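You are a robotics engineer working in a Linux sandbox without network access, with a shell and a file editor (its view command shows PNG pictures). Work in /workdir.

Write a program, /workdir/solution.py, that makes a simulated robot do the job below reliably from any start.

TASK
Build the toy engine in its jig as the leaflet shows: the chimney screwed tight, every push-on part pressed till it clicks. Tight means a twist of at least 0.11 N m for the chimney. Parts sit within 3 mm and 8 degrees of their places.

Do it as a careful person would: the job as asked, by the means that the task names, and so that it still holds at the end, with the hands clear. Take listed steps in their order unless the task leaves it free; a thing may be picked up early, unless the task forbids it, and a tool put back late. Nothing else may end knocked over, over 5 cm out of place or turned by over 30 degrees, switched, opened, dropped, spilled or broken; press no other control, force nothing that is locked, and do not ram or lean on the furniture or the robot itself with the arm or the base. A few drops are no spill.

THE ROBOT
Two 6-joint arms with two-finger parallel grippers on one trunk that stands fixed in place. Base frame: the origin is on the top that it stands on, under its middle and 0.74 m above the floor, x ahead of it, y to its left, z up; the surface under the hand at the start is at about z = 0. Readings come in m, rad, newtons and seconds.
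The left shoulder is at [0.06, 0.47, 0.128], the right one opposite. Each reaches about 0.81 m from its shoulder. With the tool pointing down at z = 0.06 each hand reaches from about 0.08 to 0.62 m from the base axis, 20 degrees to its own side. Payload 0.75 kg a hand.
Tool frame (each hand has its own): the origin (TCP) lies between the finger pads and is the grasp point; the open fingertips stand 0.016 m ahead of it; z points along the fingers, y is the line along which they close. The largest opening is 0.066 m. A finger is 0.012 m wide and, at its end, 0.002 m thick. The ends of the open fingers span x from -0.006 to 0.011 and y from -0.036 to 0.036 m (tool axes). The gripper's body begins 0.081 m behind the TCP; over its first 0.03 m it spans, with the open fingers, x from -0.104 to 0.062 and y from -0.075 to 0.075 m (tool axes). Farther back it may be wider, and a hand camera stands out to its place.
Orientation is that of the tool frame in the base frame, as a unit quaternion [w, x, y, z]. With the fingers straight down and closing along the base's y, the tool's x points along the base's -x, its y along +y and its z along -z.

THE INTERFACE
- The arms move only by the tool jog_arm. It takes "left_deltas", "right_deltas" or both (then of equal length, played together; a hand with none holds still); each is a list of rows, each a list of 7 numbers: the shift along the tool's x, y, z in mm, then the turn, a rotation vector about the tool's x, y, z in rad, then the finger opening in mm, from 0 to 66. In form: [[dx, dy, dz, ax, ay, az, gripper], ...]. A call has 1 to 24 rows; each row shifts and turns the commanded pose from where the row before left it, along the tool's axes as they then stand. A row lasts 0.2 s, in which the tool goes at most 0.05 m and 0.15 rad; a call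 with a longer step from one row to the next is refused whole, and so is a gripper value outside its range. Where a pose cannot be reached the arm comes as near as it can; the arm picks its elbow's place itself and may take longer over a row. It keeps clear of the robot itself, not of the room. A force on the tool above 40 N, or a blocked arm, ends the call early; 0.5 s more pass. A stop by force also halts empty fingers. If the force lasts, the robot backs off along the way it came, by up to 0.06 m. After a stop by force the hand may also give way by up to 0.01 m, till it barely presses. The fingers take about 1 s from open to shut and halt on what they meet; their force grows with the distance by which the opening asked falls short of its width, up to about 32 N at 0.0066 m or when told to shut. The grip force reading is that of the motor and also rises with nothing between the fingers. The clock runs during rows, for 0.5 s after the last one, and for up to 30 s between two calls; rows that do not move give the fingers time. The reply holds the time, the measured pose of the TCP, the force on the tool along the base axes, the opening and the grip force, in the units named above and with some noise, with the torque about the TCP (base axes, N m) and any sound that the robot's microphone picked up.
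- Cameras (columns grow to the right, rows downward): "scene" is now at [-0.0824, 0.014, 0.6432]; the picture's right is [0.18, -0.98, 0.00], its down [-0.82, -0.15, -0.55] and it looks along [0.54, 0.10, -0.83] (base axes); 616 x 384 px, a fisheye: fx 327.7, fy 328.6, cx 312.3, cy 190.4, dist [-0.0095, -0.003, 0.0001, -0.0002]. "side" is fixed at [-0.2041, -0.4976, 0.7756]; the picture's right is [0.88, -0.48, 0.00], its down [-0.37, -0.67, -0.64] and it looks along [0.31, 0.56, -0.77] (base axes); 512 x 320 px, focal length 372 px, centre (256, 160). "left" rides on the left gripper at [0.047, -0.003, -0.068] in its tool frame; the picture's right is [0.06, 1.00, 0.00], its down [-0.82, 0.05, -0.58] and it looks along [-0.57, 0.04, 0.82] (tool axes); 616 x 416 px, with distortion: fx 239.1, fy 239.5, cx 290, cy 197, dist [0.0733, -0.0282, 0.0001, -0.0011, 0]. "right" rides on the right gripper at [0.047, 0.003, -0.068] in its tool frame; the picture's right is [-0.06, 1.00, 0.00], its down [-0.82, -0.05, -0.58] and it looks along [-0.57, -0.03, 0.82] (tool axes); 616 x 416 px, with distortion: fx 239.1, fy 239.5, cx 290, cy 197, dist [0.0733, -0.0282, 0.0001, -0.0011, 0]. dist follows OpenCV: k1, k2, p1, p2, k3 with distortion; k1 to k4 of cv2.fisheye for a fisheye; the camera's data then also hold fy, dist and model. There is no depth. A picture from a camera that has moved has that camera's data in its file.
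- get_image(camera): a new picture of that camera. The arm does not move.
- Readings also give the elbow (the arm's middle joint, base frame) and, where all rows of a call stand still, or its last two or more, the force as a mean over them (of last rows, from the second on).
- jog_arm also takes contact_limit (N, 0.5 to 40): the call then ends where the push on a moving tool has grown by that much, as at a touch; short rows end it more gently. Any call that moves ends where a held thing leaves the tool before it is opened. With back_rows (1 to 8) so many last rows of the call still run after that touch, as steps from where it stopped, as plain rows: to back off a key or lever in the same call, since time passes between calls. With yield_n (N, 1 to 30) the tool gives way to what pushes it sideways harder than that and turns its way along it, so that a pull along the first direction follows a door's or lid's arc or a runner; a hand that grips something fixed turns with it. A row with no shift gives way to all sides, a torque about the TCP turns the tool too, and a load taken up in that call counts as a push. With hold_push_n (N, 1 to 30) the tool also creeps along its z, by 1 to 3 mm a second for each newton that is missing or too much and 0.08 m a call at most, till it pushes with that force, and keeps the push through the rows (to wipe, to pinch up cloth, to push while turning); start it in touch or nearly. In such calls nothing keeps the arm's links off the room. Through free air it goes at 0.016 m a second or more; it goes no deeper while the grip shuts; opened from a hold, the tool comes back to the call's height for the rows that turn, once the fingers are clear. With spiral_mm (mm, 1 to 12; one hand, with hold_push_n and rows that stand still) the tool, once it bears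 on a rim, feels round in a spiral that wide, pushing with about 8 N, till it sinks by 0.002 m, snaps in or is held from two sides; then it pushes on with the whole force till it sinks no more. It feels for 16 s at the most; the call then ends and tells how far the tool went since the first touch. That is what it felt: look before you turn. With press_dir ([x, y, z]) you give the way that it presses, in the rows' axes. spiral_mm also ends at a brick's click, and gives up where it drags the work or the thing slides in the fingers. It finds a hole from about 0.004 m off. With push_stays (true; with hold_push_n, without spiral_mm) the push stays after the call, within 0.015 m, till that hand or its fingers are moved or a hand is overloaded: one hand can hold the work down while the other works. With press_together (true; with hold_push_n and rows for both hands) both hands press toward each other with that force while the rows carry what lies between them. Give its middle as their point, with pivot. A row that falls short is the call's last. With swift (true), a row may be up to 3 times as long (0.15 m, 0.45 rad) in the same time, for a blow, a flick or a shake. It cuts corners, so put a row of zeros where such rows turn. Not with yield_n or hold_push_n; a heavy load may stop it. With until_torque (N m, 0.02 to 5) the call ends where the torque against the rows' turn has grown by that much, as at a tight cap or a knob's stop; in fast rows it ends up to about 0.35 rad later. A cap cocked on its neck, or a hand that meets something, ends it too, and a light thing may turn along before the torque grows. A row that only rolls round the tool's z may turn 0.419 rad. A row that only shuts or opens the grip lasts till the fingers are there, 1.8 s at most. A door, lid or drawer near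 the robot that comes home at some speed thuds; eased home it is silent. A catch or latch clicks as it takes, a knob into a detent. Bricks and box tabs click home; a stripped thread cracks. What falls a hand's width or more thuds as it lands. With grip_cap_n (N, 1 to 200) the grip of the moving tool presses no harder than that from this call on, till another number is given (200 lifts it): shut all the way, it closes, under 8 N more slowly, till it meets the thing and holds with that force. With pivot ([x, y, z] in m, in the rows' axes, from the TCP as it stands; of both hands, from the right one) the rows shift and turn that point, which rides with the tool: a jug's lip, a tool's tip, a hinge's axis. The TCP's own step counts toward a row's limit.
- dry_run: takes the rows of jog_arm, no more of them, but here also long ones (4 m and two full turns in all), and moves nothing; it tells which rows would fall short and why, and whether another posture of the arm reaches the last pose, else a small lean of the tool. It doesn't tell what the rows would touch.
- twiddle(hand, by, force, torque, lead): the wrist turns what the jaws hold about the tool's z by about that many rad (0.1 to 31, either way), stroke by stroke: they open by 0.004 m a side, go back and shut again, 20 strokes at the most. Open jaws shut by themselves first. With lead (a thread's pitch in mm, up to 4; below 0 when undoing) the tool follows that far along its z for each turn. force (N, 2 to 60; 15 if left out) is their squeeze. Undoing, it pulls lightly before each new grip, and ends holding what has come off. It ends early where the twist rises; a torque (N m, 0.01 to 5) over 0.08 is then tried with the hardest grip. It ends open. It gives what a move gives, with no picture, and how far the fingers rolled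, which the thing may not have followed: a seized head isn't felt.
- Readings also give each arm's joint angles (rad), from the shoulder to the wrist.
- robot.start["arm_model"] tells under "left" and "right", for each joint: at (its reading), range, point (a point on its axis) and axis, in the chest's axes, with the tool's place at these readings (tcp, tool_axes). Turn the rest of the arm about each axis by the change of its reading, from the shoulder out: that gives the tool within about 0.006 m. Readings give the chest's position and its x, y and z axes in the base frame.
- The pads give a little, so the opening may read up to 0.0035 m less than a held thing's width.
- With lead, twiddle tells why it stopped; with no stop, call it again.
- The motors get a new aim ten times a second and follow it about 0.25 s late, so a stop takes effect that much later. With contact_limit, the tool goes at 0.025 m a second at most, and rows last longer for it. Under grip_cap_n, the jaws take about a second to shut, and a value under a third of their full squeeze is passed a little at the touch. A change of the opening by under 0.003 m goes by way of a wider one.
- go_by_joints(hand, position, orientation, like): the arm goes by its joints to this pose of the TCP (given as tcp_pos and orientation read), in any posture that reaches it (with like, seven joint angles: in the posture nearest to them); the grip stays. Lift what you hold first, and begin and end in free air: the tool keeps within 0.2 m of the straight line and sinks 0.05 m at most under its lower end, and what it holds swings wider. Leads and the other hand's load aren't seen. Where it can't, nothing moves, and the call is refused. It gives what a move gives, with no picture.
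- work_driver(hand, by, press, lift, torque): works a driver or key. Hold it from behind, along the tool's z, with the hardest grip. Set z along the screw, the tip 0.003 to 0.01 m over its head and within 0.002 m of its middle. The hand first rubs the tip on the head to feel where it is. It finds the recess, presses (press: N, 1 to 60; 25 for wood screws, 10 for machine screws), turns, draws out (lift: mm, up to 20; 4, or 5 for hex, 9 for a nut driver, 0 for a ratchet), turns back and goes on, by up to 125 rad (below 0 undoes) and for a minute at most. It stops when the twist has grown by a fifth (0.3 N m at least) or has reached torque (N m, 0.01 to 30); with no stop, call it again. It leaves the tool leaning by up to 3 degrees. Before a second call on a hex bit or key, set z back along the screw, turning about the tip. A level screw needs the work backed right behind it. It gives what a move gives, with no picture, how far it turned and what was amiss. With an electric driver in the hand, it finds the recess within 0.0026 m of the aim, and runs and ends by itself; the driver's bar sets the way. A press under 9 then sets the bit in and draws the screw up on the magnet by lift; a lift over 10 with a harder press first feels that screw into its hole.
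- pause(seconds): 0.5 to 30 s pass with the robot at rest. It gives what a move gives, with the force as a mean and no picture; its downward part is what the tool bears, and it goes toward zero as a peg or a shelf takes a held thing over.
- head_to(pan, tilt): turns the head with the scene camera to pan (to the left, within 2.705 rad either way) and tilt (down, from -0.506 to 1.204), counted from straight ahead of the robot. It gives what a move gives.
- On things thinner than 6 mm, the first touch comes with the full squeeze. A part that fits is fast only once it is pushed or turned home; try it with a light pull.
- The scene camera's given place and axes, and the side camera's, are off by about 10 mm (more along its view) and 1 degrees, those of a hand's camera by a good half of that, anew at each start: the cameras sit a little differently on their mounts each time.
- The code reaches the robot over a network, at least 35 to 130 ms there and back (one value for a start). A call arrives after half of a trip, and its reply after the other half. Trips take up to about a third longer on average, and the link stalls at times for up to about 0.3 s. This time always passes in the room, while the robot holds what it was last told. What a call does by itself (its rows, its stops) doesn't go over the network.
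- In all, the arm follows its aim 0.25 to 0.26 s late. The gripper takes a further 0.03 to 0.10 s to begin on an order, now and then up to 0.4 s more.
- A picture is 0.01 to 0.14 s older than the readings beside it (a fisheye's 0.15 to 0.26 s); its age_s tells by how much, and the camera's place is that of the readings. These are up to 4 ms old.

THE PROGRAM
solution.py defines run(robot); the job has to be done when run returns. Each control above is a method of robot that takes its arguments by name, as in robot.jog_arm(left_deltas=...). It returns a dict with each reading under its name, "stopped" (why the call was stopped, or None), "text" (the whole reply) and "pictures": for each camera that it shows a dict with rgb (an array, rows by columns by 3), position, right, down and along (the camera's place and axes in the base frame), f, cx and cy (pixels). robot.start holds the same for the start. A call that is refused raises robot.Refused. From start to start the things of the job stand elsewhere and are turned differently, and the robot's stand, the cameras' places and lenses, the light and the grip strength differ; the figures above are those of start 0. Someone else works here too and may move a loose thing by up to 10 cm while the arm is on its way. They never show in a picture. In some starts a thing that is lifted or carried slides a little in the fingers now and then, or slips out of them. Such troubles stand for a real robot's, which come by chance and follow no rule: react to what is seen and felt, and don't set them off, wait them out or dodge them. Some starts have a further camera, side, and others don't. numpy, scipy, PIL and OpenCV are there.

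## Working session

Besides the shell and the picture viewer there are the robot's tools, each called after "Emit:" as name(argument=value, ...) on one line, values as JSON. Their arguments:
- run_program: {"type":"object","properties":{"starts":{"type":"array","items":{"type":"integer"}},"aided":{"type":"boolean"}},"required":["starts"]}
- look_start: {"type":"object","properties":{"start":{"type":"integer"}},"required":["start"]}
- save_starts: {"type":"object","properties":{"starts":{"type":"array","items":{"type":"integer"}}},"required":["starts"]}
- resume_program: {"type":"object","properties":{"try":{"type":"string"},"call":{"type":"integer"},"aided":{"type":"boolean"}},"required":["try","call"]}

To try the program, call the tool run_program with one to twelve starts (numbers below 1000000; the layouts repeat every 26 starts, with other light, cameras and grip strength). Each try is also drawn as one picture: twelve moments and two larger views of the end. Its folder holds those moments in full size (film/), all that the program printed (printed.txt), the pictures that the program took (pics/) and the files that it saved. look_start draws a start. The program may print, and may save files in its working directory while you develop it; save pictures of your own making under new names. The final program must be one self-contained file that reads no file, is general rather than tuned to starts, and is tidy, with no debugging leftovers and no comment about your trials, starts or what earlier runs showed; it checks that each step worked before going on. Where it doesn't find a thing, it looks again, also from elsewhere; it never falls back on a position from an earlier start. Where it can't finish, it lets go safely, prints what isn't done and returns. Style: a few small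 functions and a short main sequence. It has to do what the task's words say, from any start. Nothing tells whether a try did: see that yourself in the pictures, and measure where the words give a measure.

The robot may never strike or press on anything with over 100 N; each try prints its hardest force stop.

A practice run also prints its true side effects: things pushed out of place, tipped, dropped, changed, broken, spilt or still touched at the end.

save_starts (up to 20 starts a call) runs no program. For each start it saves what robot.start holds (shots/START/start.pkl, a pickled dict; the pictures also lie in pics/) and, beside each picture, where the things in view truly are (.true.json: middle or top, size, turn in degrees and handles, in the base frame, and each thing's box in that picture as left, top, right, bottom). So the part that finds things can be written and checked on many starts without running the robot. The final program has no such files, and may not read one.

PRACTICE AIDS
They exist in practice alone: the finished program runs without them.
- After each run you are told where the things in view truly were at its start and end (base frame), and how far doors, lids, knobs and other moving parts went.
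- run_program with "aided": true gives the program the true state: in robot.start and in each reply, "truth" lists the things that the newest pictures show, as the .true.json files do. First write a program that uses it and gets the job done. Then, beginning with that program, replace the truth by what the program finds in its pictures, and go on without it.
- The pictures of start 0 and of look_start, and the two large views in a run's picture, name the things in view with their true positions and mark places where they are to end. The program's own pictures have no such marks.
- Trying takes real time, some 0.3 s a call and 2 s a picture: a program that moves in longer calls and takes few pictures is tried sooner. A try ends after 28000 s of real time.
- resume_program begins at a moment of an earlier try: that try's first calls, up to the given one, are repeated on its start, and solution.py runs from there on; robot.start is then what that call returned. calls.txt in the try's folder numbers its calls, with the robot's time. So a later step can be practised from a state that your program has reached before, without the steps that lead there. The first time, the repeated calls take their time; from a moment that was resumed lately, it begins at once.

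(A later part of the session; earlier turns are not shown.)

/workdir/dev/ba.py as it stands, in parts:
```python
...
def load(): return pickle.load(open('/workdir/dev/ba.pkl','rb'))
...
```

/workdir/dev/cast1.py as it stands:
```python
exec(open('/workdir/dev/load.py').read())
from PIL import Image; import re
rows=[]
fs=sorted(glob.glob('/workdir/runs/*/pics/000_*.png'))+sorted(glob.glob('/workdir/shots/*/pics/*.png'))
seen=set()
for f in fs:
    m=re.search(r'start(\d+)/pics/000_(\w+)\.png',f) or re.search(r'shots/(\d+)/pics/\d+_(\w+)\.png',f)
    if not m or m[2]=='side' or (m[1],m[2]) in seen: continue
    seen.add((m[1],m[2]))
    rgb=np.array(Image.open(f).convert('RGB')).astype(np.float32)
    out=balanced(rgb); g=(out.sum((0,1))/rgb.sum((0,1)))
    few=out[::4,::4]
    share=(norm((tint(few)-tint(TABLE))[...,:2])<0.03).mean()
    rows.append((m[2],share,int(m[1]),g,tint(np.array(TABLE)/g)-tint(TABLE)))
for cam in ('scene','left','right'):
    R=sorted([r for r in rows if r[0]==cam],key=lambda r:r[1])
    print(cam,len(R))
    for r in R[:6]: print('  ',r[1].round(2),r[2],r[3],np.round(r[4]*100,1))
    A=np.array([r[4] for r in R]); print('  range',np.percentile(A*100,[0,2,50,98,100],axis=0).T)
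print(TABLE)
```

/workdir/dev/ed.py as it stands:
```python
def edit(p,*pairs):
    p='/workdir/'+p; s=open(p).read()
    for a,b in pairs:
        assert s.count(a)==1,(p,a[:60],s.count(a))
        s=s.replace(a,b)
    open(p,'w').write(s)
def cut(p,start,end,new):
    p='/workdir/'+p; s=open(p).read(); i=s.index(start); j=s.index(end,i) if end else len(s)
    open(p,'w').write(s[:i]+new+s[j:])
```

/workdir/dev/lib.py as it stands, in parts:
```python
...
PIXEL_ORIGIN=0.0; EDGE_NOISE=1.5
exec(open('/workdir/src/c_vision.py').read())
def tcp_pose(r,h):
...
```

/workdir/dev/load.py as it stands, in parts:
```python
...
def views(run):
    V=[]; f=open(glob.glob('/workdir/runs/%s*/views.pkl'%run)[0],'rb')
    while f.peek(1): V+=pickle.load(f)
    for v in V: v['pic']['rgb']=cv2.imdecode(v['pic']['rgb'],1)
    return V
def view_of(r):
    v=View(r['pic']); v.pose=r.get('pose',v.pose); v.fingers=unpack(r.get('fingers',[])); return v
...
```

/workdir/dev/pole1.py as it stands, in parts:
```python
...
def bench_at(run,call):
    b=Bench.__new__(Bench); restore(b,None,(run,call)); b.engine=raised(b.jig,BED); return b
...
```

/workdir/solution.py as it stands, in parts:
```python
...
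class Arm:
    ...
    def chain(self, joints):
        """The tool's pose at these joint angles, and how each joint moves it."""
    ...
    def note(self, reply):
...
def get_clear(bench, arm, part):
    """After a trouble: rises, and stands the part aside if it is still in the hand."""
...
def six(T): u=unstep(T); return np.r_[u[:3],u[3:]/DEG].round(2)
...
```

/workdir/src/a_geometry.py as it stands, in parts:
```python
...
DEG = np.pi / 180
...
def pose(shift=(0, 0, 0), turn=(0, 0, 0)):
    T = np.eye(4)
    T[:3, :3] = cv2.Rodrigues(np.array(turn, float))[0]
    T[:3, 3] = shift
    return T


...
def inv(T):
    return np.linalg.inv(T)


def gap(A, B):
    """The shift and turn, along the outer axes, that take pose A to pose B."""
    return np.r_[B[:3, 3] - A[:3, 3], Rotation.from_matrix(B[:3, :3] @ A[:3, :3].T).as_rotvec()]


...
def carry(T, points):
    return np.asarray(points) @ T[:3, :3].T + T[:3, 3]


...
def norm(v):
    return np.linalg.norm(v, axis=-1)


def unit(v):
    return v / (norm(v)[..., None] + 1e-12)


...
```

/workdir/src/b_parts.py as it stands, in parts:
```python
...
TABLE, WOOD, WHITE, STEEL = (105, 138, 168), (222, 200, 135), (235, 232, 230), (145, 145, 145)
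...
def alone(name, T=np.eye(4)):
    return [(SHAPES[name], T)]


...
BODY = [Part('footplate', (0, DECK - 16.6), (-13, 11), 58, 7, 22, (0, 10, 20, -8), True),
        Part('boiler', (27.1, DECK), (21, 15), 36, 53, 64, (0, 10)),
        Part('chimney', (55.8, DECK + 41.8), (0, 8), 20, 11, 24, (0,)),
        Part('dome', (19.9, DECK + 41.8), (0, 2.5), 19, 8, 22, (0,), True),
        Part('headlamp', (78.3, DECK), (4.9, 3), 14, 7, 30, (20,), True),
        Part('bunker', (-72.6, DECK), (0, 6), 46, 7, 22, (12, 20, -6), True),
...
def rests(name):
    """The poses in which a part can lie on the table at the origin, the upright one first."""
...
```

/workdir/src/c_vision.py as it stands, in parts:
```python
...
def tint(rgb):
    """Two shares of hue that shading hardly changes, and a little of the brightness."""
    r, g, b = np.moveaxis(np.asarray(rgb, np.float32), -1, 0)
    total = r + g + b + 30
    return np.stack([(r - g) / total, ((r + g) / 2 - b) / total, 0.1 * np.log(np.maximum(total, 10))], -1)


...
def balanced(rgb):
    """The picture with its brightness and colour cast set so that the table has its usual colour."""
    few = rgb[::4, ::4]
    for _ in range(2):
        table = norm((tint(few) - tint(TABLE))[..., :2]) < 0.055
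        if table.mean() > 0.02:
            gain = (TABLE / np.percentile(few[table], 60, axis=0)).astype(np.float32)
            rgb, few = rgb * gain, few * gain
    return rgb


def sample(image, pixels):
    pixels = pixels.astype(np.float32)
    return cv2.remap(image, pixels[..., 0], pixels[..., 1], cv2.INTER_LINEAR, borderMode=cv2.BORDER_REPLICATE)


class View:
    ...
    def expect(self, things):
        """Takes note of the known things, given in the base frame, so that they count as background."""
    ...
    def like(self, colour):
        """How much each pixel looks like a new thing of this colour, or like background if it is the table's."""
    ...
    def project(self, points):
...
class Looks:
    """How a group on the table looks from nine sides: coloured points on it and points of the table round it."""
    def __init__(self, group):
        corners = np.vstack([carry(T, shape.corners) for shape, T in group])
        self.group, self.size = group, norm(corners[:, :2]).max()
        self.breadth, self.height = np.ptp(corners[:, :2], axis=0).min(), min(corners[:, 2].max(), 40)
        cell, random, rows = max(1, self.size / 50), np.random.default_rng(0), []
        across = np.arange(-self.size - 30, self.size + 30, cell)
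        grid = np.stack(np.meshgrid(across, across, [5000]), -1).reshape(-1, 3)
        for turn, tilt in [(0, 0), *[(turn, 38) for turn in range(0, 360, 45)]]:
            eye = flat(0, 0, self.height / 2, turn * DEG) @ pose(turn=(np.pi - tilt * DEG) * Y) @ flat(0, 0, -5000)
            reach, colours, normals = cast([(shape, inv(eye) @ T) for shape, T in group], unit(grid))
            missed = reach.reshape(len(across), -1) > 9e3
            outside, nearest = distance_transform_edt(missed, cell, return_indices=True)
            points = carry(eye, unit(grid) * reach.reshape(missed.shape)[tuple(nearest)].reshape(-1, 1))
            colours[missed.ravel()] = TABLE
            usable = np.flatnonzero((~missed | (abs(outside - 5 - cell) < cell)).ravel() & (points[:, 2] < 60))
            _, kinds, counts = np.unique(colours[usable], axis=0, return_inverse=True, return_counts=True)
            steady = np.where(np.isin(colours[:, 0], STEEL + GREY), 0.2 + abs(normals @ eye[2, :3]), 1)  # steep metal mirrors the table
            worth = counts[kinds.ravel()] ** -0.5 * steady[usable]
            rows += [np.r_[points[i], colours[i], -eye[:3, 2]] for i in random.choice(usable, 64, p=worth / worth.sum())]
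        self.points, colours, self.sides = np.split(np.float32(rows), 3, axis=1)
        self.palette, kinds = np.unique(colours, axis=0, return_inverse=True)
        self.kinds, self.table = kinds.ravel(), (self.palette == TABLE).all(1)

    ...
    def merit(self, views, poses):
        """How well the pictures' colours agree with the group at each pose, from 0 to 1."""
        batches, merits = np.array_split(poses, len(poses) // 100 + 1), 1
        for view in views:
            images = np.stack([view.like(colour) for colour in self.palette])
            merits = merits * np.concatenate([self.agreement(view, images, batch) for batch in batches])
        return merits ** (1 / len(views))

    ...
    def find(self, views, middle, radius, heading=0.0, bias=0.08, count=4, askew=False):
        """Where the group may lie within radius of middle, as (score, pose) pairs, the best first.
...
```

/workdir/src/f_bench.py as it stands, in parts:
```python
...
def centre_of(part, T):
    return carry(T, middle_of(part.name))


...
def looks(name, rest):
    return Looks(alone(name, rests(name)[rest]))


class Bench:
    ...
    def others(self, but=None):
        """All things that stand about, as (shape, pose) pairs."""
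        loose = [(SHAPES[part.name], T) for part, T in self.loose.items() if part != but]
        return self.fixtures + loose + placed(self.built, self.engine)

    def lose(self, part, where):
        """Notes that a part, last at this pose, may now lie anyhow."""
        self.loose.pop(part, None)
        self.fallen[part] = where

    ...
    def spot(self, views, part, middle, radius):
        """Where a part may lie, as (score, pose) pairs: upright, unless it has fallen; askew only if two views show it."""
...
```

View /workdir/pics/t.png

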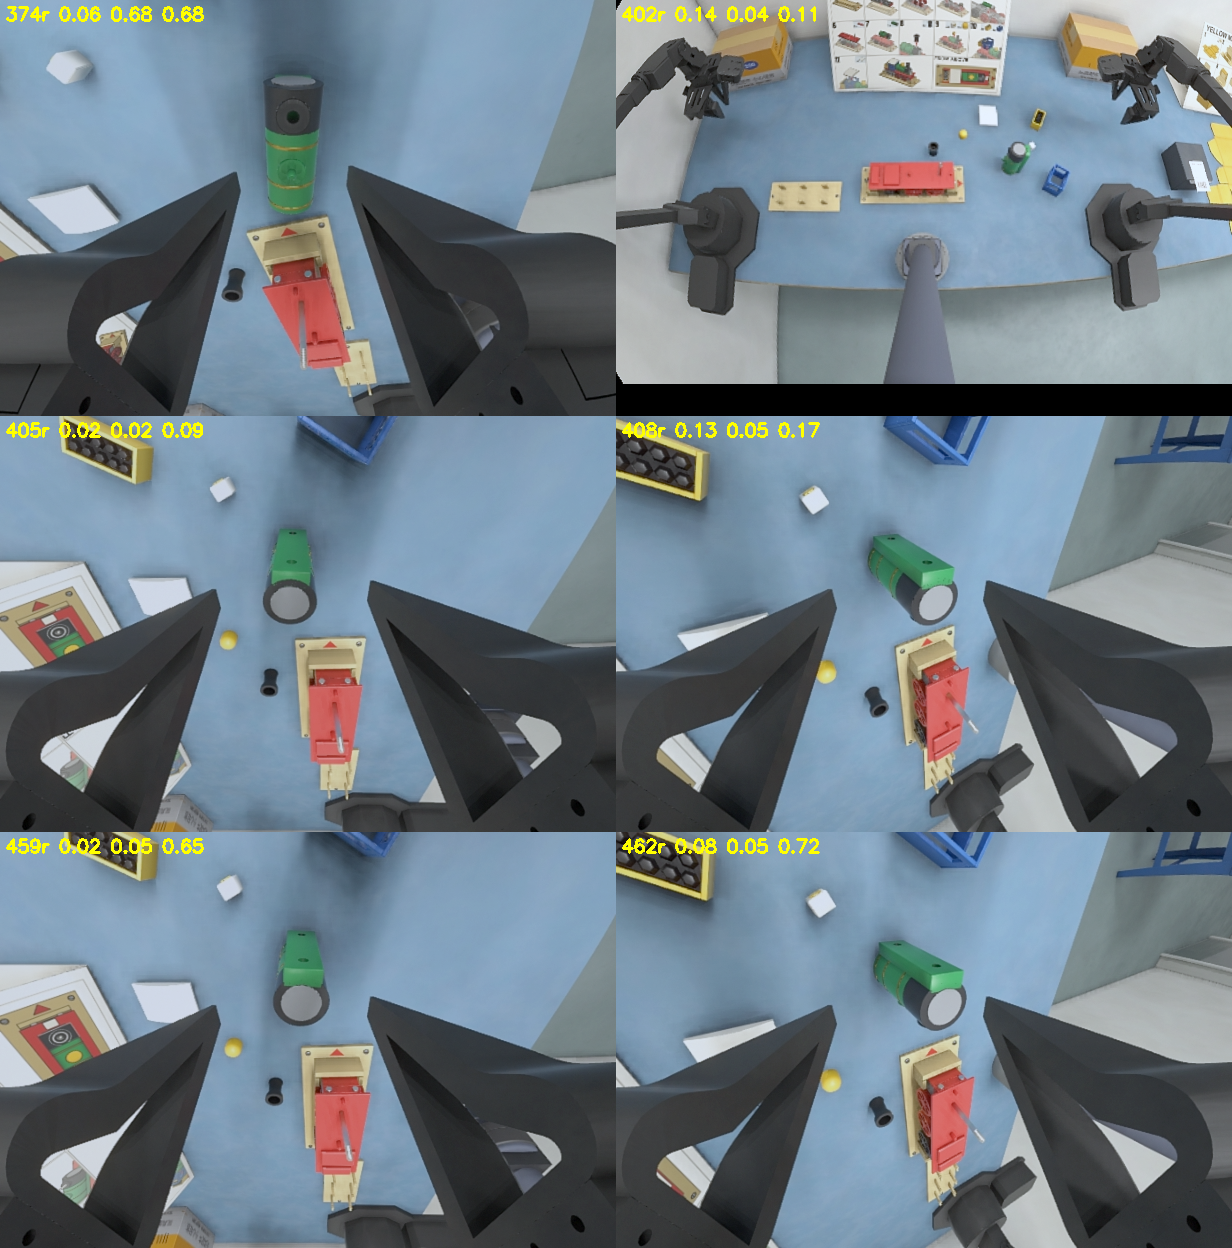

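```bash
cd /workdir; cp -r src dev/src_old12; cat dev/hooks.py; cat src/d_arm.py; sed -n 368,392p runs/061_start26009/calls.txt | cut -c1-100
```

```text
# dev-only: logging, overlays, checkpoints
import re
LOG=open('log.txt','a'); CALLS=[0]; PICS=[]; T0=time.time(); RESUME=None; CLOCK=[0]; STOP_AFTER=None
def say(*a): print('[%d]'%CALLS[0],*[np.round(x,2) if isinstance(x,(float,np.floating)) else re.sub(r'array\(|np.float64\(|\)| {2,}',' ',str(x)) for x in a],file=LOG,flush=True)
class Counting:
    def __init__(s,r): s.r=r; s.start=r.start; s.Refused=r.Refused; s.last=None
    def __getattr__(s,n):
        def call(**k):
            CALLS[0]+=1; r=getattr(s.r,n)(**k); s.last=r; CLOCK[0]=r.get('clock',CLOCK[0])
            extra=[l for l in r.get('text','').split('\n') if l.strip() and not re.match(r"(clock|(left|right)_(tcp_pos|orientation|wrist_force|mean force|torque|finger_gap|gripper_force|joint angles|elbow)|chest|head pan|(left|right) joints allow|truth|truly)",l)] if n!='get_image' else []
            extra=[l[:170] for l in extra if not l.startswith(('stops so far','hardest press'))]
            if extra and (n!='dry_run' or 'short' in r['text']): say('  >>',n,extra)
            if n=='get_image' and 'truth' in r: PICT[0]=r['truth']
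            return r
        return call
PICT=[None]
_View=View.__init__; _Fit=Fit.__init__
def _vinit(s,p):
    _View(s,p); s.rec=dict(call=CALLS[0],pic={**p,'rgb':cv2.imencode('.png',p['rgb'])[1]},fits=[],truth=PICT[0]); PICS.append(s.rec)
def _finit(s,view,group,guess,doubt,others=(),*a,**k):
    _Fit(s,view,group,guess,doubt,others,*a,**k); view.rec.update(pose=view.pose,fingers=pack(view.fingers))
    view.rec['fits'].append(dict(group=pack(group),guess=guess,doubt=doubt,others=pack(others),pose=s.pose,quality=s.quality,pixels=getattr(getattr(s,'edges',0),'pixels',None),hits=getattr(s,'hits',None)))
View.__init__=_vinit; Fit.__init__=_finit
def dump():
    with open('views.pkl','ab') as f, suppress(Exception): pickle.dump(PICS,f)
    PICS.clear()
ALL=WORKS+BODY
def checkpoint(b):
    st={k:(pack(v) if k in('fixtures','built') else {ALL.index(p):T for p,T in v.items()} if k in('loose','fallen') else [ALL.index(p) for p in v] if k in('todo','slid') else v) for k,v in vars(b).items() if k not in('robot','arms')}
    st['arms']=[{k:v for k,v in vars(a).items() if k not in('robot','reply')} for a in b.arms]
    with suppress(Exception): pickle.dump((CALLS[0],st),open('ck_%d.pkl'%CALLS[0],'wb'))
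    say('CHECKPOINT before',b.todo[0].name,'real %d cpu %d sim %d'%(time.time()-T0,time.process_time(),CLOCK[0])); dump()
    if STOP_AFTER is not None and len(b.built)>=STOP_AFTER: raise Trouble('dev stop')
def restore(b,robot,path):
    CALLS[0],st=pickle.load(open(glob.glob('/workdir/runs/%s*/ck_%d.pkl'%path)[0],'rb')); b.robot=robot; b.arms=[]
    for d in st.pop('arms'): a=Arm.__new__(Arm); vars(a).update(d); a.robot=robot; b.arms.append(a)
    for k,v in st.items(): setattr(b,k,unpack(v) if k in('fixtures','built') else {ALL[p]:T for p,T in v.items()} if k in('loose','fallen') else [ALL[p] for p in v] if k in('todo','slid') else v)
_run=run
def run(robot):
    global get_ready
    robot=Counting(robot)
    if RESUME: Bench.__init__=lambda b,r: restore(b,r,RESUME); get_ready=lambda b: None
    try: _run(robot)
    finally: say('END real %d cpu %d sim %d mem %d'%(time.time()-T0,time.process_time(),CLOCK[0],__import__('resource').getrusage(0).ru_maxrss/1000)); dump()


# ---------------------------------------------------------------- the arms

JOINTS = [0, 1, 3, 4, 5, 6]
TRAIL = np.array([1.5, 11, 6, 2, 2.5, 2.5]) / 1000  # how far friction keeps each joint behind its aim (rad)
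STIFFNESS = np.array([43, 265, 227, 10, 37, 10])  # N m / rad
MARGINS = np.array([0.1, 0.03, 0.03, 0.4, 0.1, 0.1])  # how far planned ways keep each joint from its stops (rad)
FINGERS_DOWN = pose(turn=np.pi * Y)
PAD = flat(2.3, 0, 16)  # the middle of the fingertips in the tool's frame


class Arm:
    """One arm. Its true joint angles are the read ones plus offsets; all poses asked of it are true ones."""

    def __init__(self, robot, side):
        start, model = robot.start, robot.start['arm_model'][side]
        chest = framed(start['chest position'], *start['chest axes'])
        self.robot, self.side, self.opening, self.held = robot, side, 66.0, None
        self.snaps = self.pops = 0  # how often it has heard a joint take, and come loose
        self.axes = unit(np.array(model['axis'])[JOINTS] @ chest[:3, :3].T)
        self.pivots = carry(chest, np.array(model['point'])[JOINTS] * 1000)
        self.outward, self.elbow_room = np.sign(self.pivots[0, 1]), 40
        self.rest, self.limits = np.array(model['at'])[JOINTS], np.array(model['range'])[JOINTS]
        self.rest_tool = chest @ framed(model['tcp'], *model['tool_axes'])
        self.given_mount = inv(self.rest_tool) @ View(start['pictures'][side]).pose
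        self.mount, self.offsets = self.given_mount, np.zeros(6)
        self.note(start)
        self.command, self.sag, self.trail = pose(self.tool[:3, 3] + 6 * Z) @ FINGERS_DOWN, 0, TRAIL
        self.sag = (self.joints - self.aim).clip(-0.03, 0.03)

    def chain(self, joints):
        """The tool's pose at these joint angles, and how each joint moves it."""
        T, axes, pivots = np.eye(4), [], []
        for axis, pivot, angle in zip(self.axes, self.pivots, joints - self.rest):
            axes.append(T[:3, :3] @ axis)
            pivots.append(carry(T, pivot))
            T = T @ pose(pivot, axis * angle) @ pose(-pivot)
        T = T @ self.rest_tool
        return T, np.c_[np.cross(axes, T[:3, 3] - pivots), axes].T

    def solve(self, target, joints):
        """The joint angles near these that give the pose, or None."""
        for _ in range(25):
            T, slopes = self.chain(joints)
            change = np.linalg.lstsq(slopes, gap(T, target), rcond=None)[0]
            joints = joints + change / max(1, abs(change).max() / 0.4)
            if abs(change).max() < 1e-4:
                return joints
        return None

    def note(self, reply):
        w, *xyz = reply[self.side + '_orientation']
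        read = pose(np.array(reply[self.side + '_tcp_pos']) * 1000, Rotation.from_quat([*xyz, w]).as_rotvec())
        rough = np.array(reply[self.side + '_joint angles'])[JOINTS]
        fine = self.solve(read, rough)
        self.joints = rough if fine is None else fine
        self.gap = reply[self.side + '_finger_gap'] * 1000
        self.twist = -read[:3, 2] @ reply[self.side + '_torque']
        heard = reply['text'].partition('heard:')[2].partition('\n')[0]
        self.snaps, self.pops = self.snaps + heard.count('snap'), self.pops + heard.count('pop')
        self.reply = reply

    @property
    def tool(self):
        return self.chain(self.joints + self.offsets)[0]

    @property
    def aim(self):
        """The read joint angles at which the arm would come to rest but for friction."""
        joints = self.solve(self.command, self.joints)
        return self.joints if joints is None else joints + self.sag

    def misreading(self, T):
        """What takes read poses to true ones where the tool is at T."""
        joints = self.solve(T, self.joints)
        return np.eye(4) if joints is None else T @ inv(self.chain(joints - self.offsets)[0])

    def look(self):
        """A new picture, with the pose of the camera that took it."""
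        view = View(self.robot.get_image(camera=self.side)['pictures'][self.side])
        view.joints, view.pose, view.fingers = self.joints, self.tool @ self.mount, placed(fingers(self.gap), inv(self.mount))
        view.expect([])
        return view

    def deltas(self, poses):
        return {self.side + '_deltas': [[*unstep(inv(a) @ b).tolist(), float(self.opening)] for a, b in zip(poses, poses[1:])]}

    def send(self, aims, **options):
        """Plays these aims; tells whether they ran to their end. A stop that was not asked for is a trouble."""
        poses = [self.command]
        for aim in aims:
            poses += between(poses[-1], self.chain(aim - self.sag)[0], 48, 0.145)
        for first in range(0, len(poses) - 1, 24):
            try:
                self.note(self.robot.jog_arm(**self.deltas(poses[first:first + 25]), **options))
            except self.robot.Refused as refusal:
                raise Trouble(refusal) from None
            stop = self.reply['stopped'] or 'out of reach' * ('out of reach' in self.reply['text'])
            if stop:
                self.command = self.chain(self.joints)[0]
                if 'asked' in stop:
                    return False
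                if 'left the tool' in stop:
                    self.held = None
                if 'out of reach' in self.reply['text']:
                    self.sag = self.sag.clip(-4 * TRAIL, 4 * TRAIL)
                    self.back_off(22 * ("robot's body" in self.reply['text']))
                raise Trouble(stop)
        self.command = poses[-1]
        return True

    def back_off(self, aside=0):
        """Rises, straightens the hand, and moves by so many mm away from the post or its own foot, whichever is nearer."""
        away = min(((self.command[:3, 3] - foot) * (1, 1, 0) for foot in (0, self.pivots[0])), key=norm)
        above = raised(self.command, 24)
        T = pose(aside * unit(away)) @ turned(above, 0.4 * np.cross(Z, above[:3, 2]))
        self.note(self.robot.jog_arm(**self.deltas([self.command, *between(self.command, above, 8, 1), *between(above, T, 10, 0.1)])))
        self.command = self.chain(self.joints)[0] if self.reply['stopped'] or 'out of reach' in self.reply['text'] else T

    def route(self, targets, pace, margin=0):
        """Read joint angles along straight lines through these poses, or None where one is out of reach."""
        T, joints, way = self.tool, self.joints + self.offsets, []
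        stops = self.limits.T * [[1], [-1]]
        bounds = (np.outer((1, -1), self.joints) - 0.15).clip(stops, stops + margin)
        for target in targets:
            for T in between(T, target, pace, pace / 300):
                joints = self.solve(T, joints)
                if joints is None or (np.outer((1, -1), joints - self.offsets) < bounds).any():
                    return None
                way.append(joints - self.offsets)
        return way

    def heading(self, T):
        """The tool's turn about the upright, counted so that the wrist does not pass its stop."""
        swing = np.arctan2(*(T[:3, 3] - self.pivots[0])[1::-1])
        return swing + (yaw_of(T @ FINGERS_DOWN) - swing + np.pi) % (2 * np.pi) - np.pi

    def strain(self, poses):
        """What each pose costs for a nearly straight arm or wrist, or for an elbow that sticks out past the table."""
        shoulder, elbow, _, wrist = self.pivots[1:5]
        upper, fore, tool = norm(np.diff([shoulder, elbow, wrist, self.rest_tool[:3, 3]], axis=0))
        way, pointing = np.array(poses)[:, :3] @ (0, 0, -tool, 1) - shoulder, np.array(poses)[:, :3, 2]
        span, ahead = norm(way), unit(way * (1, 1, 0))
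        rise = np.arcsin(way[:, 2] / span) + np.arccos(np.clip((upper ** 2 + span ** 2 - fore ** 2) / (2 * upper * span), -1, 1))
        elbow, side = upper * (np.cos(rise)[:, None] * ahead + np.outer(np.sin(rise), Z)), np.cross(Z, ahead)
        bend = np.hypot((np.cross(side, unit(way - elbow)) * pointing).sum(1).clip(0), (side * pointing).sum(1))
        out = self.outward * elbow[:, 1] - self.elbow_room
        excess = np.maximum([(out + 35) / 5, (span + 20 - upper - fore) / 2.2, (0.45 - bend) * 15], 0)
        return np.where((out > 0) | (bend < 0.07), np.inf, (excess ** 2).sum(0))

    def allows(self, targets):
        """Whether the arm can pass through these poses without meeting the robot."""
        way = self.route(targets, 120, MARGINS)
        if way is None or len(way) > 24:
            return False
        poses = [self.command, *[self.chain(joints - self.sag)[0] for joints in way]]
        return 'would fall short' not in self.robot.dry_run(**self.deltas(poses))['text']

    def go(self, *targets, pace=35, free=True):
        """Moves through these poses, each joint's aim leading it by as much as it trails; learns that in free air."""
        way = self.route(targets, pace)
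        if way is None:
            self.back_off()
            raise Trouble('out of reach')
        before = [self.joints, *way][-min(len(way) + 1, 3)]
        moves = np.diff([self.joints, *way], axis=0)
        sense = np.clip(np.where(abs(moves) > 0.001, moves, way - self.joints) / 0.001, -1, 1)
        aims = list(way + sense * self.trail)
        self.send(aims + aims[-1:] * 2)
        if free:
            lag, moved = aims[-1] - self.joints, self.joints - before
            sense = np.sign(np.where(abs(moved) > 0.002, moved, lag))
            excess = lag - np.where(abs(moved) > 0.002, sense * self.trail, lag.clip(-self.trail, self.trail))
            self.sag = self.sag - 0.6 * excess
            self.trail = (self.trail + 0.1 * sense * excess * (pace < 10)).clip(0.5 * TRAIL, 1.6 * TRAIL)

    def ease(self, target, within=(0.5, 0.6, 1.5)):
        """Creeps to a pose nearby till it is within so many mm."""
        for attempt in range(5):
            miss = abs(gap(self.tool, target))
            say('ease', attempt, gap(target, self.tool)[:3], self.sag * 1000, self.trail * 1000, self.joints) if attempt > 1 and miss[:3].max() > 4 else 0
            if attempt > 1 and miss[:3].max() > 7.5:
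                raise Trouble('something is in the way')
            if (miss > np.r_[within, [0.6 * DEG] * 3]).any():
                self.go(target, pace=4)

    def grip(self, opening):
        self.opening = min(opening, 66)
        self.send([self.aim] * 3)

    def torques(self, force):
        """The joint torques that bear down with this force (N), and with none sideways."""
        return self.chain(self.joints + self.offsets)[1][2] * -force / 1000

    def push(self, force):
        """Bears down by aiming the soft joints beyond where they are."""
        aim = self.joints + self.torques(force) / STIFFNESS + self.trail * np.clip(self.torques(force), -1, 1)
        self.send([*np.linspace(self.aim, aim, 5)[1:], aim, aim])

    def relax(self):
        self.send([self.joints] * 3)
368 504.0 s jog_arm
369 506.0 s jog_arm
370 507.4 s jog_arm
371 509.9 s jog_arm
372 510.5 s dry_run
373 513.7 s jog_arm
374 513.8 s get_image
375 516.9 s jog_arm
376 518.2 s jog_arm
377 518.2 s get_image
378 520.2 s jog_arm
379 521.4 s jog_arm
380 522.8 s jog_arm
381 524.6 s jog_arm
382 524.7 s get_image
383 525.6 s dry_run
384 528.2 s jog_arm
385 529.5 s jog_arm
386 530.9 s jog_arm
387 532.9 s jog_arm
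388 534.5 s jog_arm
389 535.7 s jog_arm
390 536.1 s dry_run
391 537.9 s jog_arm
392 538.0 s get_image
```

```bash
cd /workdir; cat > dev/end1.py <<'E'
exec(open('/workdir/dev/pole1.py').read().split("if __name__")[0])
def say(*a): pass
b=bench_at('061_start26009',370); V={v['call']:v for v in views('061_start26009')}
part=BODY[1]; b.lose(part,b.loose[part])
vs=[view_of(V[c]) for c in (459,462)]
T=vs[1].pose@V[462]['fits'][-1]['pose']@V[462]['fits'][-1]['group'][0][1]
print(six(T),centre_of(part,T))
for v in vs: v.expect(b.others(part))
L=looks('boiler',1); G=T@inv(rests('boiler')[1])
print(L.palette,np.bincount(L.kinds))
for v in vs:
    P=inv(v.pose)@G; px=v.project(carry(P,L.points)); w=np.exp(-12*(L.sides@(P[:3,:3].T@unit(P[:3,3]))+1))
    print(w[::64],L.merit([v],G[None]))
    for k,c in enumerate(L.palette):
        m=L.kinds==k; print(c,w[m].sum().round(2),np.average(sample(v.like(c),px[m][None])[0],weights=w[m]).round(2))
print(vs[0].rgb[170,300],vs[1].rgb[172,327])
for calls in ((392,395),(398,),(402,),(412,),(414,),(420,),(405,408),(459,462),(513,516)):
    vs=[view_of(V[c]) for c in calls]; t=time.time()
    F=b.spot(vs,part,centre_of(part,T)+(20,20,0),110 if len(vs)>1 else 480)
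    print(calls,[(round(float(s),2),(centre_of(part,F)-centre_of(part,T)).round(),int(norm(gap(T,F)[3:])/DEG)) for s,F in F[:3]],round(time.time()-t,1))
E
python dev/end1.py
```

```text
[ 202.84 -219.92   42.73  -73.6   -66.61  -73.78] [ 205.36 -195.7    42.7 ]
[[ 55. 145.  70.]
 [105. 138. 168.]
 [190. 150.  50.]] [343 141  92]
[0.51 0.   0.01 0.04 0.21 0.52 0.31 0.06 0.01] [0.12]
[ 55. 145.  70.] 58.87 0.22
[105. 138. 168.] 34.53 0.42
[190. 150.  50.] 13.59 0.0
[0.22 0.   0.   0.   0.02 0.23 0.86 0.38 0.03] [0.15]
[ 55. 145.  70.] 70.34 0.19
[105. 138. 168.] 25.93 0.61
[190. 150.  50.] 15.18 0.0
[108.44 112.67 118.53] [161.61 169.7  179.93]
(392, 395) [(0.01, array([106., 172., -24.]), 122), (0.01, array([ 84., 179., -42.]), 78), (0.01, array([ 85., 185., -35.]), 84)] 14.0
(398,) [(0.05, array([-107.,  192.,  -25.]), 143), (0.04, array([-106.,  191.,  -24.]), 114), (0.03, array([111., 179.,   1.]), 80)] 6.2
(402,) [(0.11, array([-3., -7.,  1.]), 179), (0.1, array([2., 1., 1.]), 10), (0.1, array([ 5., -1.,  1.]), 179)] 6.0
(412,) [(0.11, array([ 3., -1.,  1.]), 179), (0.11, array([1., 2., 1.]), 8), (0.09, array([-0., -3.,  1.]), 157)] 6.5
(414,) [(0.11, array([1., 1., 1.]), 8), (0.1, array([-5., -6.,  1.]), 179), (0.09, array([2., 0., 1.]), 179)] 6.2
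(420,) [(0.13, array([-1.,  3.,  1.]), 3), (0.11, array([-1.,  3.,  1.]), 179), (0.09, array([-1., -2.,  1.]), 175)] 5.8
(405, 408) [(0.05, array([-1., -1.,  1.]), 35), (0.05, array([ 1., -4.,  1.]), 151), (0.04, array([ 7., -6.,  1.]), 179)] 9.4
(459, 462) [(0.05, array([ 1., -4.,  1.]), 157), (0.05, array([ 7., -6.,  1.]), 179), (0.03, array([ -1., -14.,   1.]), 179)] 9.2
(513, 516) [(0.05, array([ 7., -6.,  1.]), 179), (0.05, array([ 1., -4.,  1.]), 157), (0.03, array([-10.,  -8.,   1.]), 179)] 8.7
```

```bash
cd /workdir; cat > /tmp/e.py <<'E'
exec(open('dev/ed.py').read())
edit('src/c_vision.py',
("""        table = norm((tint(few) - tint(TABLE))[..., :2]) < 0.055
""","""        unlike = norm((tint(few) - tint(TABLE))[..., :2])
        table = unlike < np.clip(np.percentile(unlike, 4) + 0.02, 0.055, 0.11)
"""),
("& (points[:, 2] < 60))","& (points[:, 2] < top))"),
("""        across = np.arange(-self.size - 30""","""        top = 60 if corners[:, 2].max() > 100 else 100  # pictures show only the foot of a tall thing
        across = np.arange(-self.size - 30"""))
E
python /tmp/e.py; python dev/end1.py & 
cat > dev/jig1.py <<'E'
exec(open('/workdir/dev/load.py').read())
for r in views('061_start26019'):
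    v=view_of(r); rgb=r['pic']['rgb'].astype(np.float32); g=v.rgb.sum((0,1))/rgb.sum((0,1))
    print(r['call'],g,100*(tint(np.array(TABLE)/g)-tint(TABLE)),[(round(float(s),2),six(T).round()) for s,T in Looks(alone('jig')).find([v],np.zeros(3),520)[:2]] if v.fisheye else '')
E
python dev/jig1.py; python dev/cast1.py; wait
```

```text
0 [1.11 1.22 1.21] [ 2.7   1.27 -1.57] 
0 [0.88 0.96 1.02] [2.01 3.42 0.36] 
4 [0.91 1.17 1.38] [ 6.71  9.11 -1.36] [(0.38, array([174.,  26.,   0.,   0.,   0., -90.])), (0.17, array([174., -11.,   0.,   0.,   0.,  90.]))]
6 [0.99 1.27 1.49] [ 6.65  9.01 -2.08] [(0.44, array([167.,  27.,   0.,  -0.,  -0., -90.])), (0.16, array([167., -30.,   0.,   0.,   0., -90.]))]
8 [0.88 1.14 1.33] [ 6.98  9.03 -1.08] [(0.44, array([175.,  23.,   0.,   0.,   0., -90.])), (0.18, array([175., -15.,   0.,   0.,   0.,  91.]))]
10 [1.07 1.37 1.58] [ 6.59  8.6  -2.75] [(0.46, array([170.,  26.,   0.,   0.,   0., -90.])), (0.19, array([170.,  82.,   0.,   0.,   0.,  90.]))]
12 [1.11 1.42 1.63] [ 6.87  8.39 -3.05] [(0.32, array([161.,  23.,   0.,   0.,   0., -90.])), (0.13, array([158., 120.,   0.,   0.,   0.,  93.]))]
14 [0.85 1.1  1.28] [ 7.    9.09 -0.7 ] [(0.18, array([184.,  12.,   0.,   0.,   0.,  82.])), (0.07, array([173., -55.,   0.,   0.,   0.,  82.]))]
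scene 72
   0.25 1 [1.17 1.2  1.24] [ 0.7  1.5 -1.7]
   0.27 19 [0.94 0.97 1.02] [0.8 2.3 0.2]
   0.27 26002 [1.22 1.18 1.12] [-0.6 -2.1 -1.4]
   0.27 26015 [0.99 1.01 1.08] [ 0.5  2.4 -0.3]
   0.27 192 [1.12 1.16 1.24] [ 0.9  3.  -1.5]
   0.28 10 [1.38 1.39 1.4 ] [ 0.4  0.5 -3.1]
  range [[-0.61 -0.5   0.87  3.39  6.69]
 [-2.12 -0.46  2.33  5.51  9.09]
 [-3.08 -3.04 -1.08  1.16  1.41]]
left 72
   0.08 26012 [1.35 1.44 1.51] [ 1.8  2.9 -3.4]
   0.09 146 [0.61 0.67 0.75] [1.9 4.9 3.6]
   0.1 224 [0.7  0.74 0.8 ] [1.4 3.3 2.7]
   0.14 302 [0.65 0.7  0.73] [1.8 2.1 3.4]
   0.14 16 [0.66 0.72 0.78] [2.  4.1 3. ]
   0.15 2 [1.31 1.34 1.38] [ 0.6  1.4 -2.7]
  range [[-1.12 -0.57  1.27  2.75  2.86]
 [-4.64 -1.23  2.56  4.95  6.34]
 [-5.09 -3.48 -1.57  3.5   3.96]]
right 72
   0.0 16 [1. 1. 1.] [0. 0. 0.]
   0.0 380 [1. 1. 1.] [0. 0. 0.]
   0.0 146 [1. 1. 1.] [0. 0. 0.]
   0.17 26016 [0.92 1.   1.03] [2.1 2.2 0.1]
   0.17 276 [0.95 1.   1.06] [ 1.3  2.7 -0.1]
   0.3 2 [1.08 1.12 1.17] [ 0.9  2.1 -1.2]
  range [[-0.66 -0.52  1.09  5.44  6.33]
 [-1.65 -0.56  2.85 10.22 10.89]
 [-2.87 -2.74 -0.56  1.6   2.35]]
(105, 138, 168)
[ 202.84 -219.92   42.73  -73.6   -66.61  -73.78] [ 205.36 -195.7    42.7 ]
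[[ 30.  30.  30.]
 [ 55.  55.  58.]
 [ 55. 145.  70.]
 [105. 138. 168.]
 [115. 115. 115.]
 [190. 150.  50.]] [ 12 115 203  79 122  45]
[0.51 0.   0.01 0.04 0.21 0.52 0.31 0.06 0.01] [0.4]
[30. 30. 30.] 0.09 0.32
[55. 55. 58.] 22.7 0.68
[ 55. 145.  70.] 36.72 0.43
[105. 138. 168.] 17.04 0.65
[115. 115. 115.] 24.4 0.94
[190. 150.  50.] 6.05 0.0
[0.22 0.   0.   0.   0.02 0.23 0.86 0.38 0.03] [0.35]
[30. 30. 30.] 0.21 0.62
[55. 55. 58.] 22.23 0.72
[ 55. 145.  70.] 40.72 0.31
[105. 138. 168.] 15.23 0.74
[115. 115. 115.] 23.82 0.63
[190. 150.  50.] 9.24 0.0
[108.44 112.67 118.53] [161.61 169.7  179.93]
(392, 395) [(0.03, array([140.,  75.,   1.]), 179), (0.01, array([106., 172., -24.]), 122), (0.01, array([ 84., 179., -42.]), 78)] 15.0
(398,) [(0.06, array([-94., 172.,   1.]), 93), (0.05, array([-107.,  192.,  -25.]), 143), (0.04, array([-106.,  191.,  -24.]), 114)] 6.8
(402,) [(0.23, array([2., 0., 1.]), 16), (0.17, array([ 3., -0.,  1.]), 36), (0.07, array([ 2., -9.,  1.]), 179)] 5.8
(412,) [(0.24, array([1., 1., 1.]), 20), (0.23, array([1., 0., 1.]), 22), (0.16, array([ 3., -0.,  1.]), 43)] 6.4
(414,) [(0.24, array([1., 0., 1.]), 14), (0.18, array([ 3., -0.,  1.]), 41), (0.07, array([-4., -7.,  1.]), 179)] 6.5
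(420,) [(0.27, array([-1.,  2.,  1.]), 11), (0.26, array([-1.,  4.,  1.]), 2), (0.21, array([2., 2., 1.]), 41)] 6.1
(405, 408) [(0.28, array([ 0., -1.,  1.]), 0), (0.28, array([ 1., -1.,  1.]), 0), (0.1, array([-2., -3.,  1.]), 57)] 9.7
(459, 462) [(0.27, array([ 1., -1.,  1.]), 0), (0.12, array([-1., -2.,  1.]), 56), (0.1, array([ 1., -1.,  1.]), 179)] 8.5
(513, 516) [(0.26, array([ 1., -1.,  1.]), 0), (0.13, array([-2., -1.,  1.]), 13), (0.1, array([ 1., -1.,  1.]), 179)] 9.1
```

```bash
cd /workdir; cat dev/build.py; cat dev/exp.py | head -20; cp solution.py dev/solution_061.py; cat > dev/exp_end.py <<'E'
_restore=restore
def restore(b,robot,path):
    _restore(b,robot,path); arm=b.arms[1]; arm.note(robot.start); arm.command=arm.chain(arm.joints)[0]; arm.held=None; arm.opening=0; CALLS[0]=384
    get_clear(b,arm,b.todo[0])
E
python dev/build.py dev 061_start26009 370 stop=9 use=exp_end; cat solution.py | head -20
```

```text
# build.py dev [RUN CALL] [stop=N] | final
import sys,glob,re
a=sys.argv[1:]
if a[0]=='dev':
    s="for f in ('load','hooks'): exec(open('/workdir/dev/%s.py'%f).read())\n"
    for x in a[1:]:
        if x.startswith('stop='): s+='STOP_AFTER=%s\n'%x[5:]
    for x in a[1:]:
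        if x.startswith('use='): s+="exec(open('/workdir/dev/%s.py').read())\n"%x[4:]
    r=[x for x in a[1:] if '=' not in x]
    if r: s+="RESUME=(%r,%s)\n"%tuple(r)
elif a[0]=='log':
    l=open('/workdir/dev/load.py').read().split('\n')
    s="import os,pickle,time\nos.environ['OMP_NUM_THREADS']=os.environ['OPENBLAS_NUM_THREADS']='1'\n"+''.join(open(f).read() for f in sorted(glob.glob('/workdir/src/*.py')))
    s+='\n'.join(x for x in l if x.startswith(('cv2.setNum','np.set_print','def six','NAME=','def pack')))+'\n'+open('/workdir/dev/hooks.py').read()
else:
    s=''.join(open(f).read() for f in sorted(glob.glob('/workdir/src/*.py')))
    s=re.sub(r'^ *(say|checkpoint)\(.*\n','',s,flags=re.M)
open('/workdir/solution.py','w').write(s)
# practice harness: how low does the robot allow these tool poses near the post? (dry runs only)
def lowest(arm,T,opening):
    arm.opening=opening
    js=[arm.solve(raised(T,h),np.array([1.5,.7,.9,0,1.6,0.])) for h in (70,-40)]
    if js[0] is None or js[1] is None: return 'ik'
    a,b=[arm.chain(j-arm.offsets)[0] for j in js]
    poses=[arm.command,flat(100,0)@a,a,*between(a,b,5.3,1)][:25]
    t=arm.robot.r.dry_run(**arm.deltas(poses))['text']
    m=re.search(r'would fall short: row (\d+).*?\(row \d+: (.*?); short by ([\d.]+) m',t)
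    if not m: return 'ok'
    return '%d%s'%(70-110/(len(poses)-3)*(int(m[1])-2)+1000*float(m[3]),'' if 'body' in m[2] else '*'+m[2][:12])
def _run(robot):
    old=Bench.__new__(Bench); restore(old,None,('054_start224',432)); engine=raised(old.jig,BED)
    bench=Bench(robot)
    for arm,o in zip(bench.arms,old.arms):
        bench.park(arm); arm.offsets=o.offsets
    arm=bench.arms[0]
    for real in (66,50):
        arm.grip(real); say('REAL OPENING',arm.gap)
        for part,leans in ((BODY[0],(-8,0,10,20)),(BODY[5],(-6,0,12,20)),(BODY[6],(6,16)),(BODY[7],(6,))):
for f in ('load','hooks'): exec(open('/workdir/dev/%s.py'%f).read())
STOP_AFTER=9
exec(open('/workdir/dev/exp_end.py').read())
RESUME=('061_start26009',370)
```

Emit:
resume_program(try="061_start26009", call=384, aided=true)

```text
start 26009: the program ran to its end; ended at 690 s after 90 calls; force stops 0; side effects: none; picture: runs/062_start26009/film.png
truly, at the start (base frame, m): engine chassis middle [-0.004, 0.175, 0.012], turned -91.0 degrees; geared wheelset middle [0.14, 0.26, 0.026], turned -90.0 degrees; plain wheelset middle [0.14, 0.312, 0.026], turned -90.0 degrees; plain wheelset middle [0.14, 0.208, 0.026], turned -90.0 degrees; engine motor middle [0.325, 0.07, 0.008], turned -96.0 degrees; ballast weight middle [0.317, 0.223, 0.011], turned -107.0 degrees; green boiler middle [0.137, -0.174, 0.025], turned -106.0 degrees; green cell middle [0.371, 0.23, 0.007], turned -69.0 degrees; red footplate middle [0.024, -0.175, 0.035], turned -93.0 degrees; chimney middle [0.243, -0.026, 0.015], turned -61.0 degrees; yellow dome middle [0.286, -0.096, 0.009], turned -63.0 degrees; headlamp middle [0.255, -0.255, 0.009], turned -67.0 degrees; blue cab middle [0.164, -0.296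, 0.022], turned -121.0 degrees; cab roof middle [0.34, -0.159, 0.007], turned -92.0 degrees; coal bunker middle [0.329, -0.283, 0.012], turned -117.0 degrees; engine leaflet middle [0.509, 0.008, 0.133], turned -93.0 degrees
truly, at the end (base frame, m): engine chassis middle [0.165, 0.026, 0.034], turned -90.0 degrees; geared wheelset middle [0.165, 0.06, 0.03], turned -90.0 degrees; plain wheelset middle [0.164, 0.015, 0.03], turned -90.0 degrees; plain wheelset middle [0.164, -0.028, 0.03], turned -90.0 degrees; engine motor middle [0.164, 0.076, 0.038], turned -90.0 degrees; ballast weight middle [0.164, -0.046, 0.036], turned -90.0 degrees; green boiler middle [0.165, -0.008, 0.079], turned -90.0 degrees; green cell middle [0.164, 0.016, 0.04], turned -90.0 degrees; red footplate middle [0.165, 0.019, 0.072], turned -90.0 degrees; chimney middle [0.243, -0.026, 0.015], turned -61.0 degrees; yellow dome middle [0.286, -0.096, 0.009], turned -63.0 degrees; headlamp middle [0.255, -0.255, 0.009], turned -67.0 degrees; blue cab middle [0.164, -0.296, 0.022], turned -121.0 degrees; cab roof middle [0.34, -0.159, 0.007], turned -92.0 degrees; coal bunker middle [0.329, -0.283, 0.012], turned -117.0 degrees; small parts carton middle [0.545, 0.48, 0.065], turned -84.0 degrees
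Stopped: dev stop. Not put on: chimney, dome, headlamp, bunker, cab, roof
```

```bash
cd /workdir; grep -v dry_run runs/062_start26009/log.txt | grep -E 'CHECKPOINT|TROUBLE|END|heard|explain|lead|FOUND|grasp|spot|SEAT' | cut -c1-200 | head -40; python dev/build.py log
```

```text
[389] CHECKPOINT before boiler real 591 cpu 1 sim 535
[395] explain 0.0 [( 0.06 ,  [ 30., 82., 44., 26., -87., 26.]  , ( 0.04 ,  [ 20., 92., 44., 81., 61., -81.]  , ( 0.02 ,  [ 25., 103., 30., -86., -98., 56.]  ]
[398] lead 0.1 [ 227.61 -208.59 44. -33.8 -85.32 -33.8 ]
[404] explain 0.13 [( 0.27 ,  [ 0., -19., 8., -53., 0., -0.]  , ( 0.1 ,  [ 0., -18., 7., 0., 80., 161.]  , ( 0.08 ,  [ -0., -14., 7., -34., 0., -0.]  ]
[404] FOUND boiler 0.27 [ 209.33 -216.84 44. -73.8 -66.25 -73.8 ]
[406] grasp 4 -12.0 False 36.0 [ 5.91 0. 26.86 -0. 46. -0. ] [ [ 256., -218., 129.] ,  [294., -86., 115.] ,  [ 217., -142., 100.] ,  [ 217., -142., 100.] ]
[421] spot 7.73 [ 225.64 -169.86 0.23 -0.05 0.02 -89.86] True
[433] grasp 4 24.99 True 36 [ 18.7 0. 31. 0. -0. 180. ] [ [ 223., -187., 85.] ,  [ 225., -188., 93.] ,  [ 226., -189., 101.] ,  [ 226., -189., 101.] ]
[436] explain 0.25 [( 0.27 ,  [-1., -1., 0., 0., 0., 1.]  , ( 0.05 ,  [ -31., -2., 0., -0., -0., -179.]  , ( 0.04 ,  [ -60., -2., 0., -0., -0., -179.]  ]
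[472] SEAT boiler 0.72 [ 0.78 0.31 0.64 -0.28 0.59 0.05]
[472] CHECKPOINT before chimney real 833 cpu 41 sim 684
[474] END real 838 cpu 42 sim 689 mem 354
```

Emit:
save_starts(starts=[70000,70001,70002,70003,70004,70005,70006,70007,70008,70009,70010,70011,70012,70013,70014,70015,70016,70017,70018,70019])

```text
shots/70000: start.pkl, pics/000_scene.true.json, pics/000_right.true.json, pics/000_left.true.json, pics/000_side.true.json
shots/70001: start.pkl, pics/000_scene.true.json, pics/000_right.true.json, pics/000_left.true.json, pics/000_side.true.json
shots/70002: start.pkl, pics/000_scene.true.json, pics/000_right.true.json, pics/000_left.true.json, pics/000_side.true.json
shots/70003: start.pkl, pics/000_scene.true.json, pics/000_right.true.json, pics/000_left.true.json, pics/000_side.true.json
shots/70004: start.pkl, pics/000_scene.true.json, pics/000_right.true.json, pics/000_left.true.json, pics/000_side.true.json
shots/70005: start.pkl, pics/000_scene.true.json, pics/000_right.true.json, pics/000_left.true.json, pics/000_side.true.json
shots/70006: start.pkl, pics/000_scene.true.json, pics/000_right.true.json, pics/000_left.true.json, pics/000_side.true.json
shots/70007: start.pkl, pics/000_scene.true.json, pics/000_right.true.json, pics/000_left.true.json, pics/000_side.true.json
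shots/70008: start.pkl, pics/000_scene.true.json, pics/000_right.true.json, pics/000_left.true.json, pics/000_side.true.json
shots/70009: start.pkl, pics/000_scene.true.json, pics/000_right.true.json, pics/000_left.true.json, pics/000_side.true.json
shots/70010: start.pkl, pics/000_scene.true.json, pics/000_right.true.json, pics/000_left.true.json, pics/000_side.true.json
shots/70011: start.pkl, pics/000_scene.true.json, pics/000_right.true.json, pics/000_left.true.json, pics/000_side.true.json
shots/70012: start.pkl, pics/000_scene.true.json, pics/000_right.true.json, pics/000_left.true.json, pics/000_side.true.json
shots/70013: start.pkl, pics/000_scene.true.json, pics/000_right.true.json, pics/000_left.true.json, pics/000_side.true.json
shots/70014: start.pkl, pics/000_scene.true.json, pics/000_right.true.json, pics/000_left.true.json, pics/000_side.true.json
shots/70015: start.pkl, pics/000_scene.true.json, pics/000_right.true.json, pics/000_left.true.json, pics/000_side.true.json
shots/70016: start.pkl, pics/000_scene.true.json, pics/000_right.true.json, pics/000_left.true.json, pics/000_side.true.json
shots/70017: start.pkl, pics/000_scene.true.json, pics/000_right.true.json, pics/000_left.true.json, pics/000_side.true.json
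shots/70018: start.pkl, pics/000_scene.true.json, pics/000_right.true.json, pics/000_left.true.json, pics/000_side.true.json
shots/70019: start.pkl, pics/000_scene.true.json, pics/000_right.true.json, pics/000_left.true.json, pics/000_side.true.json
```

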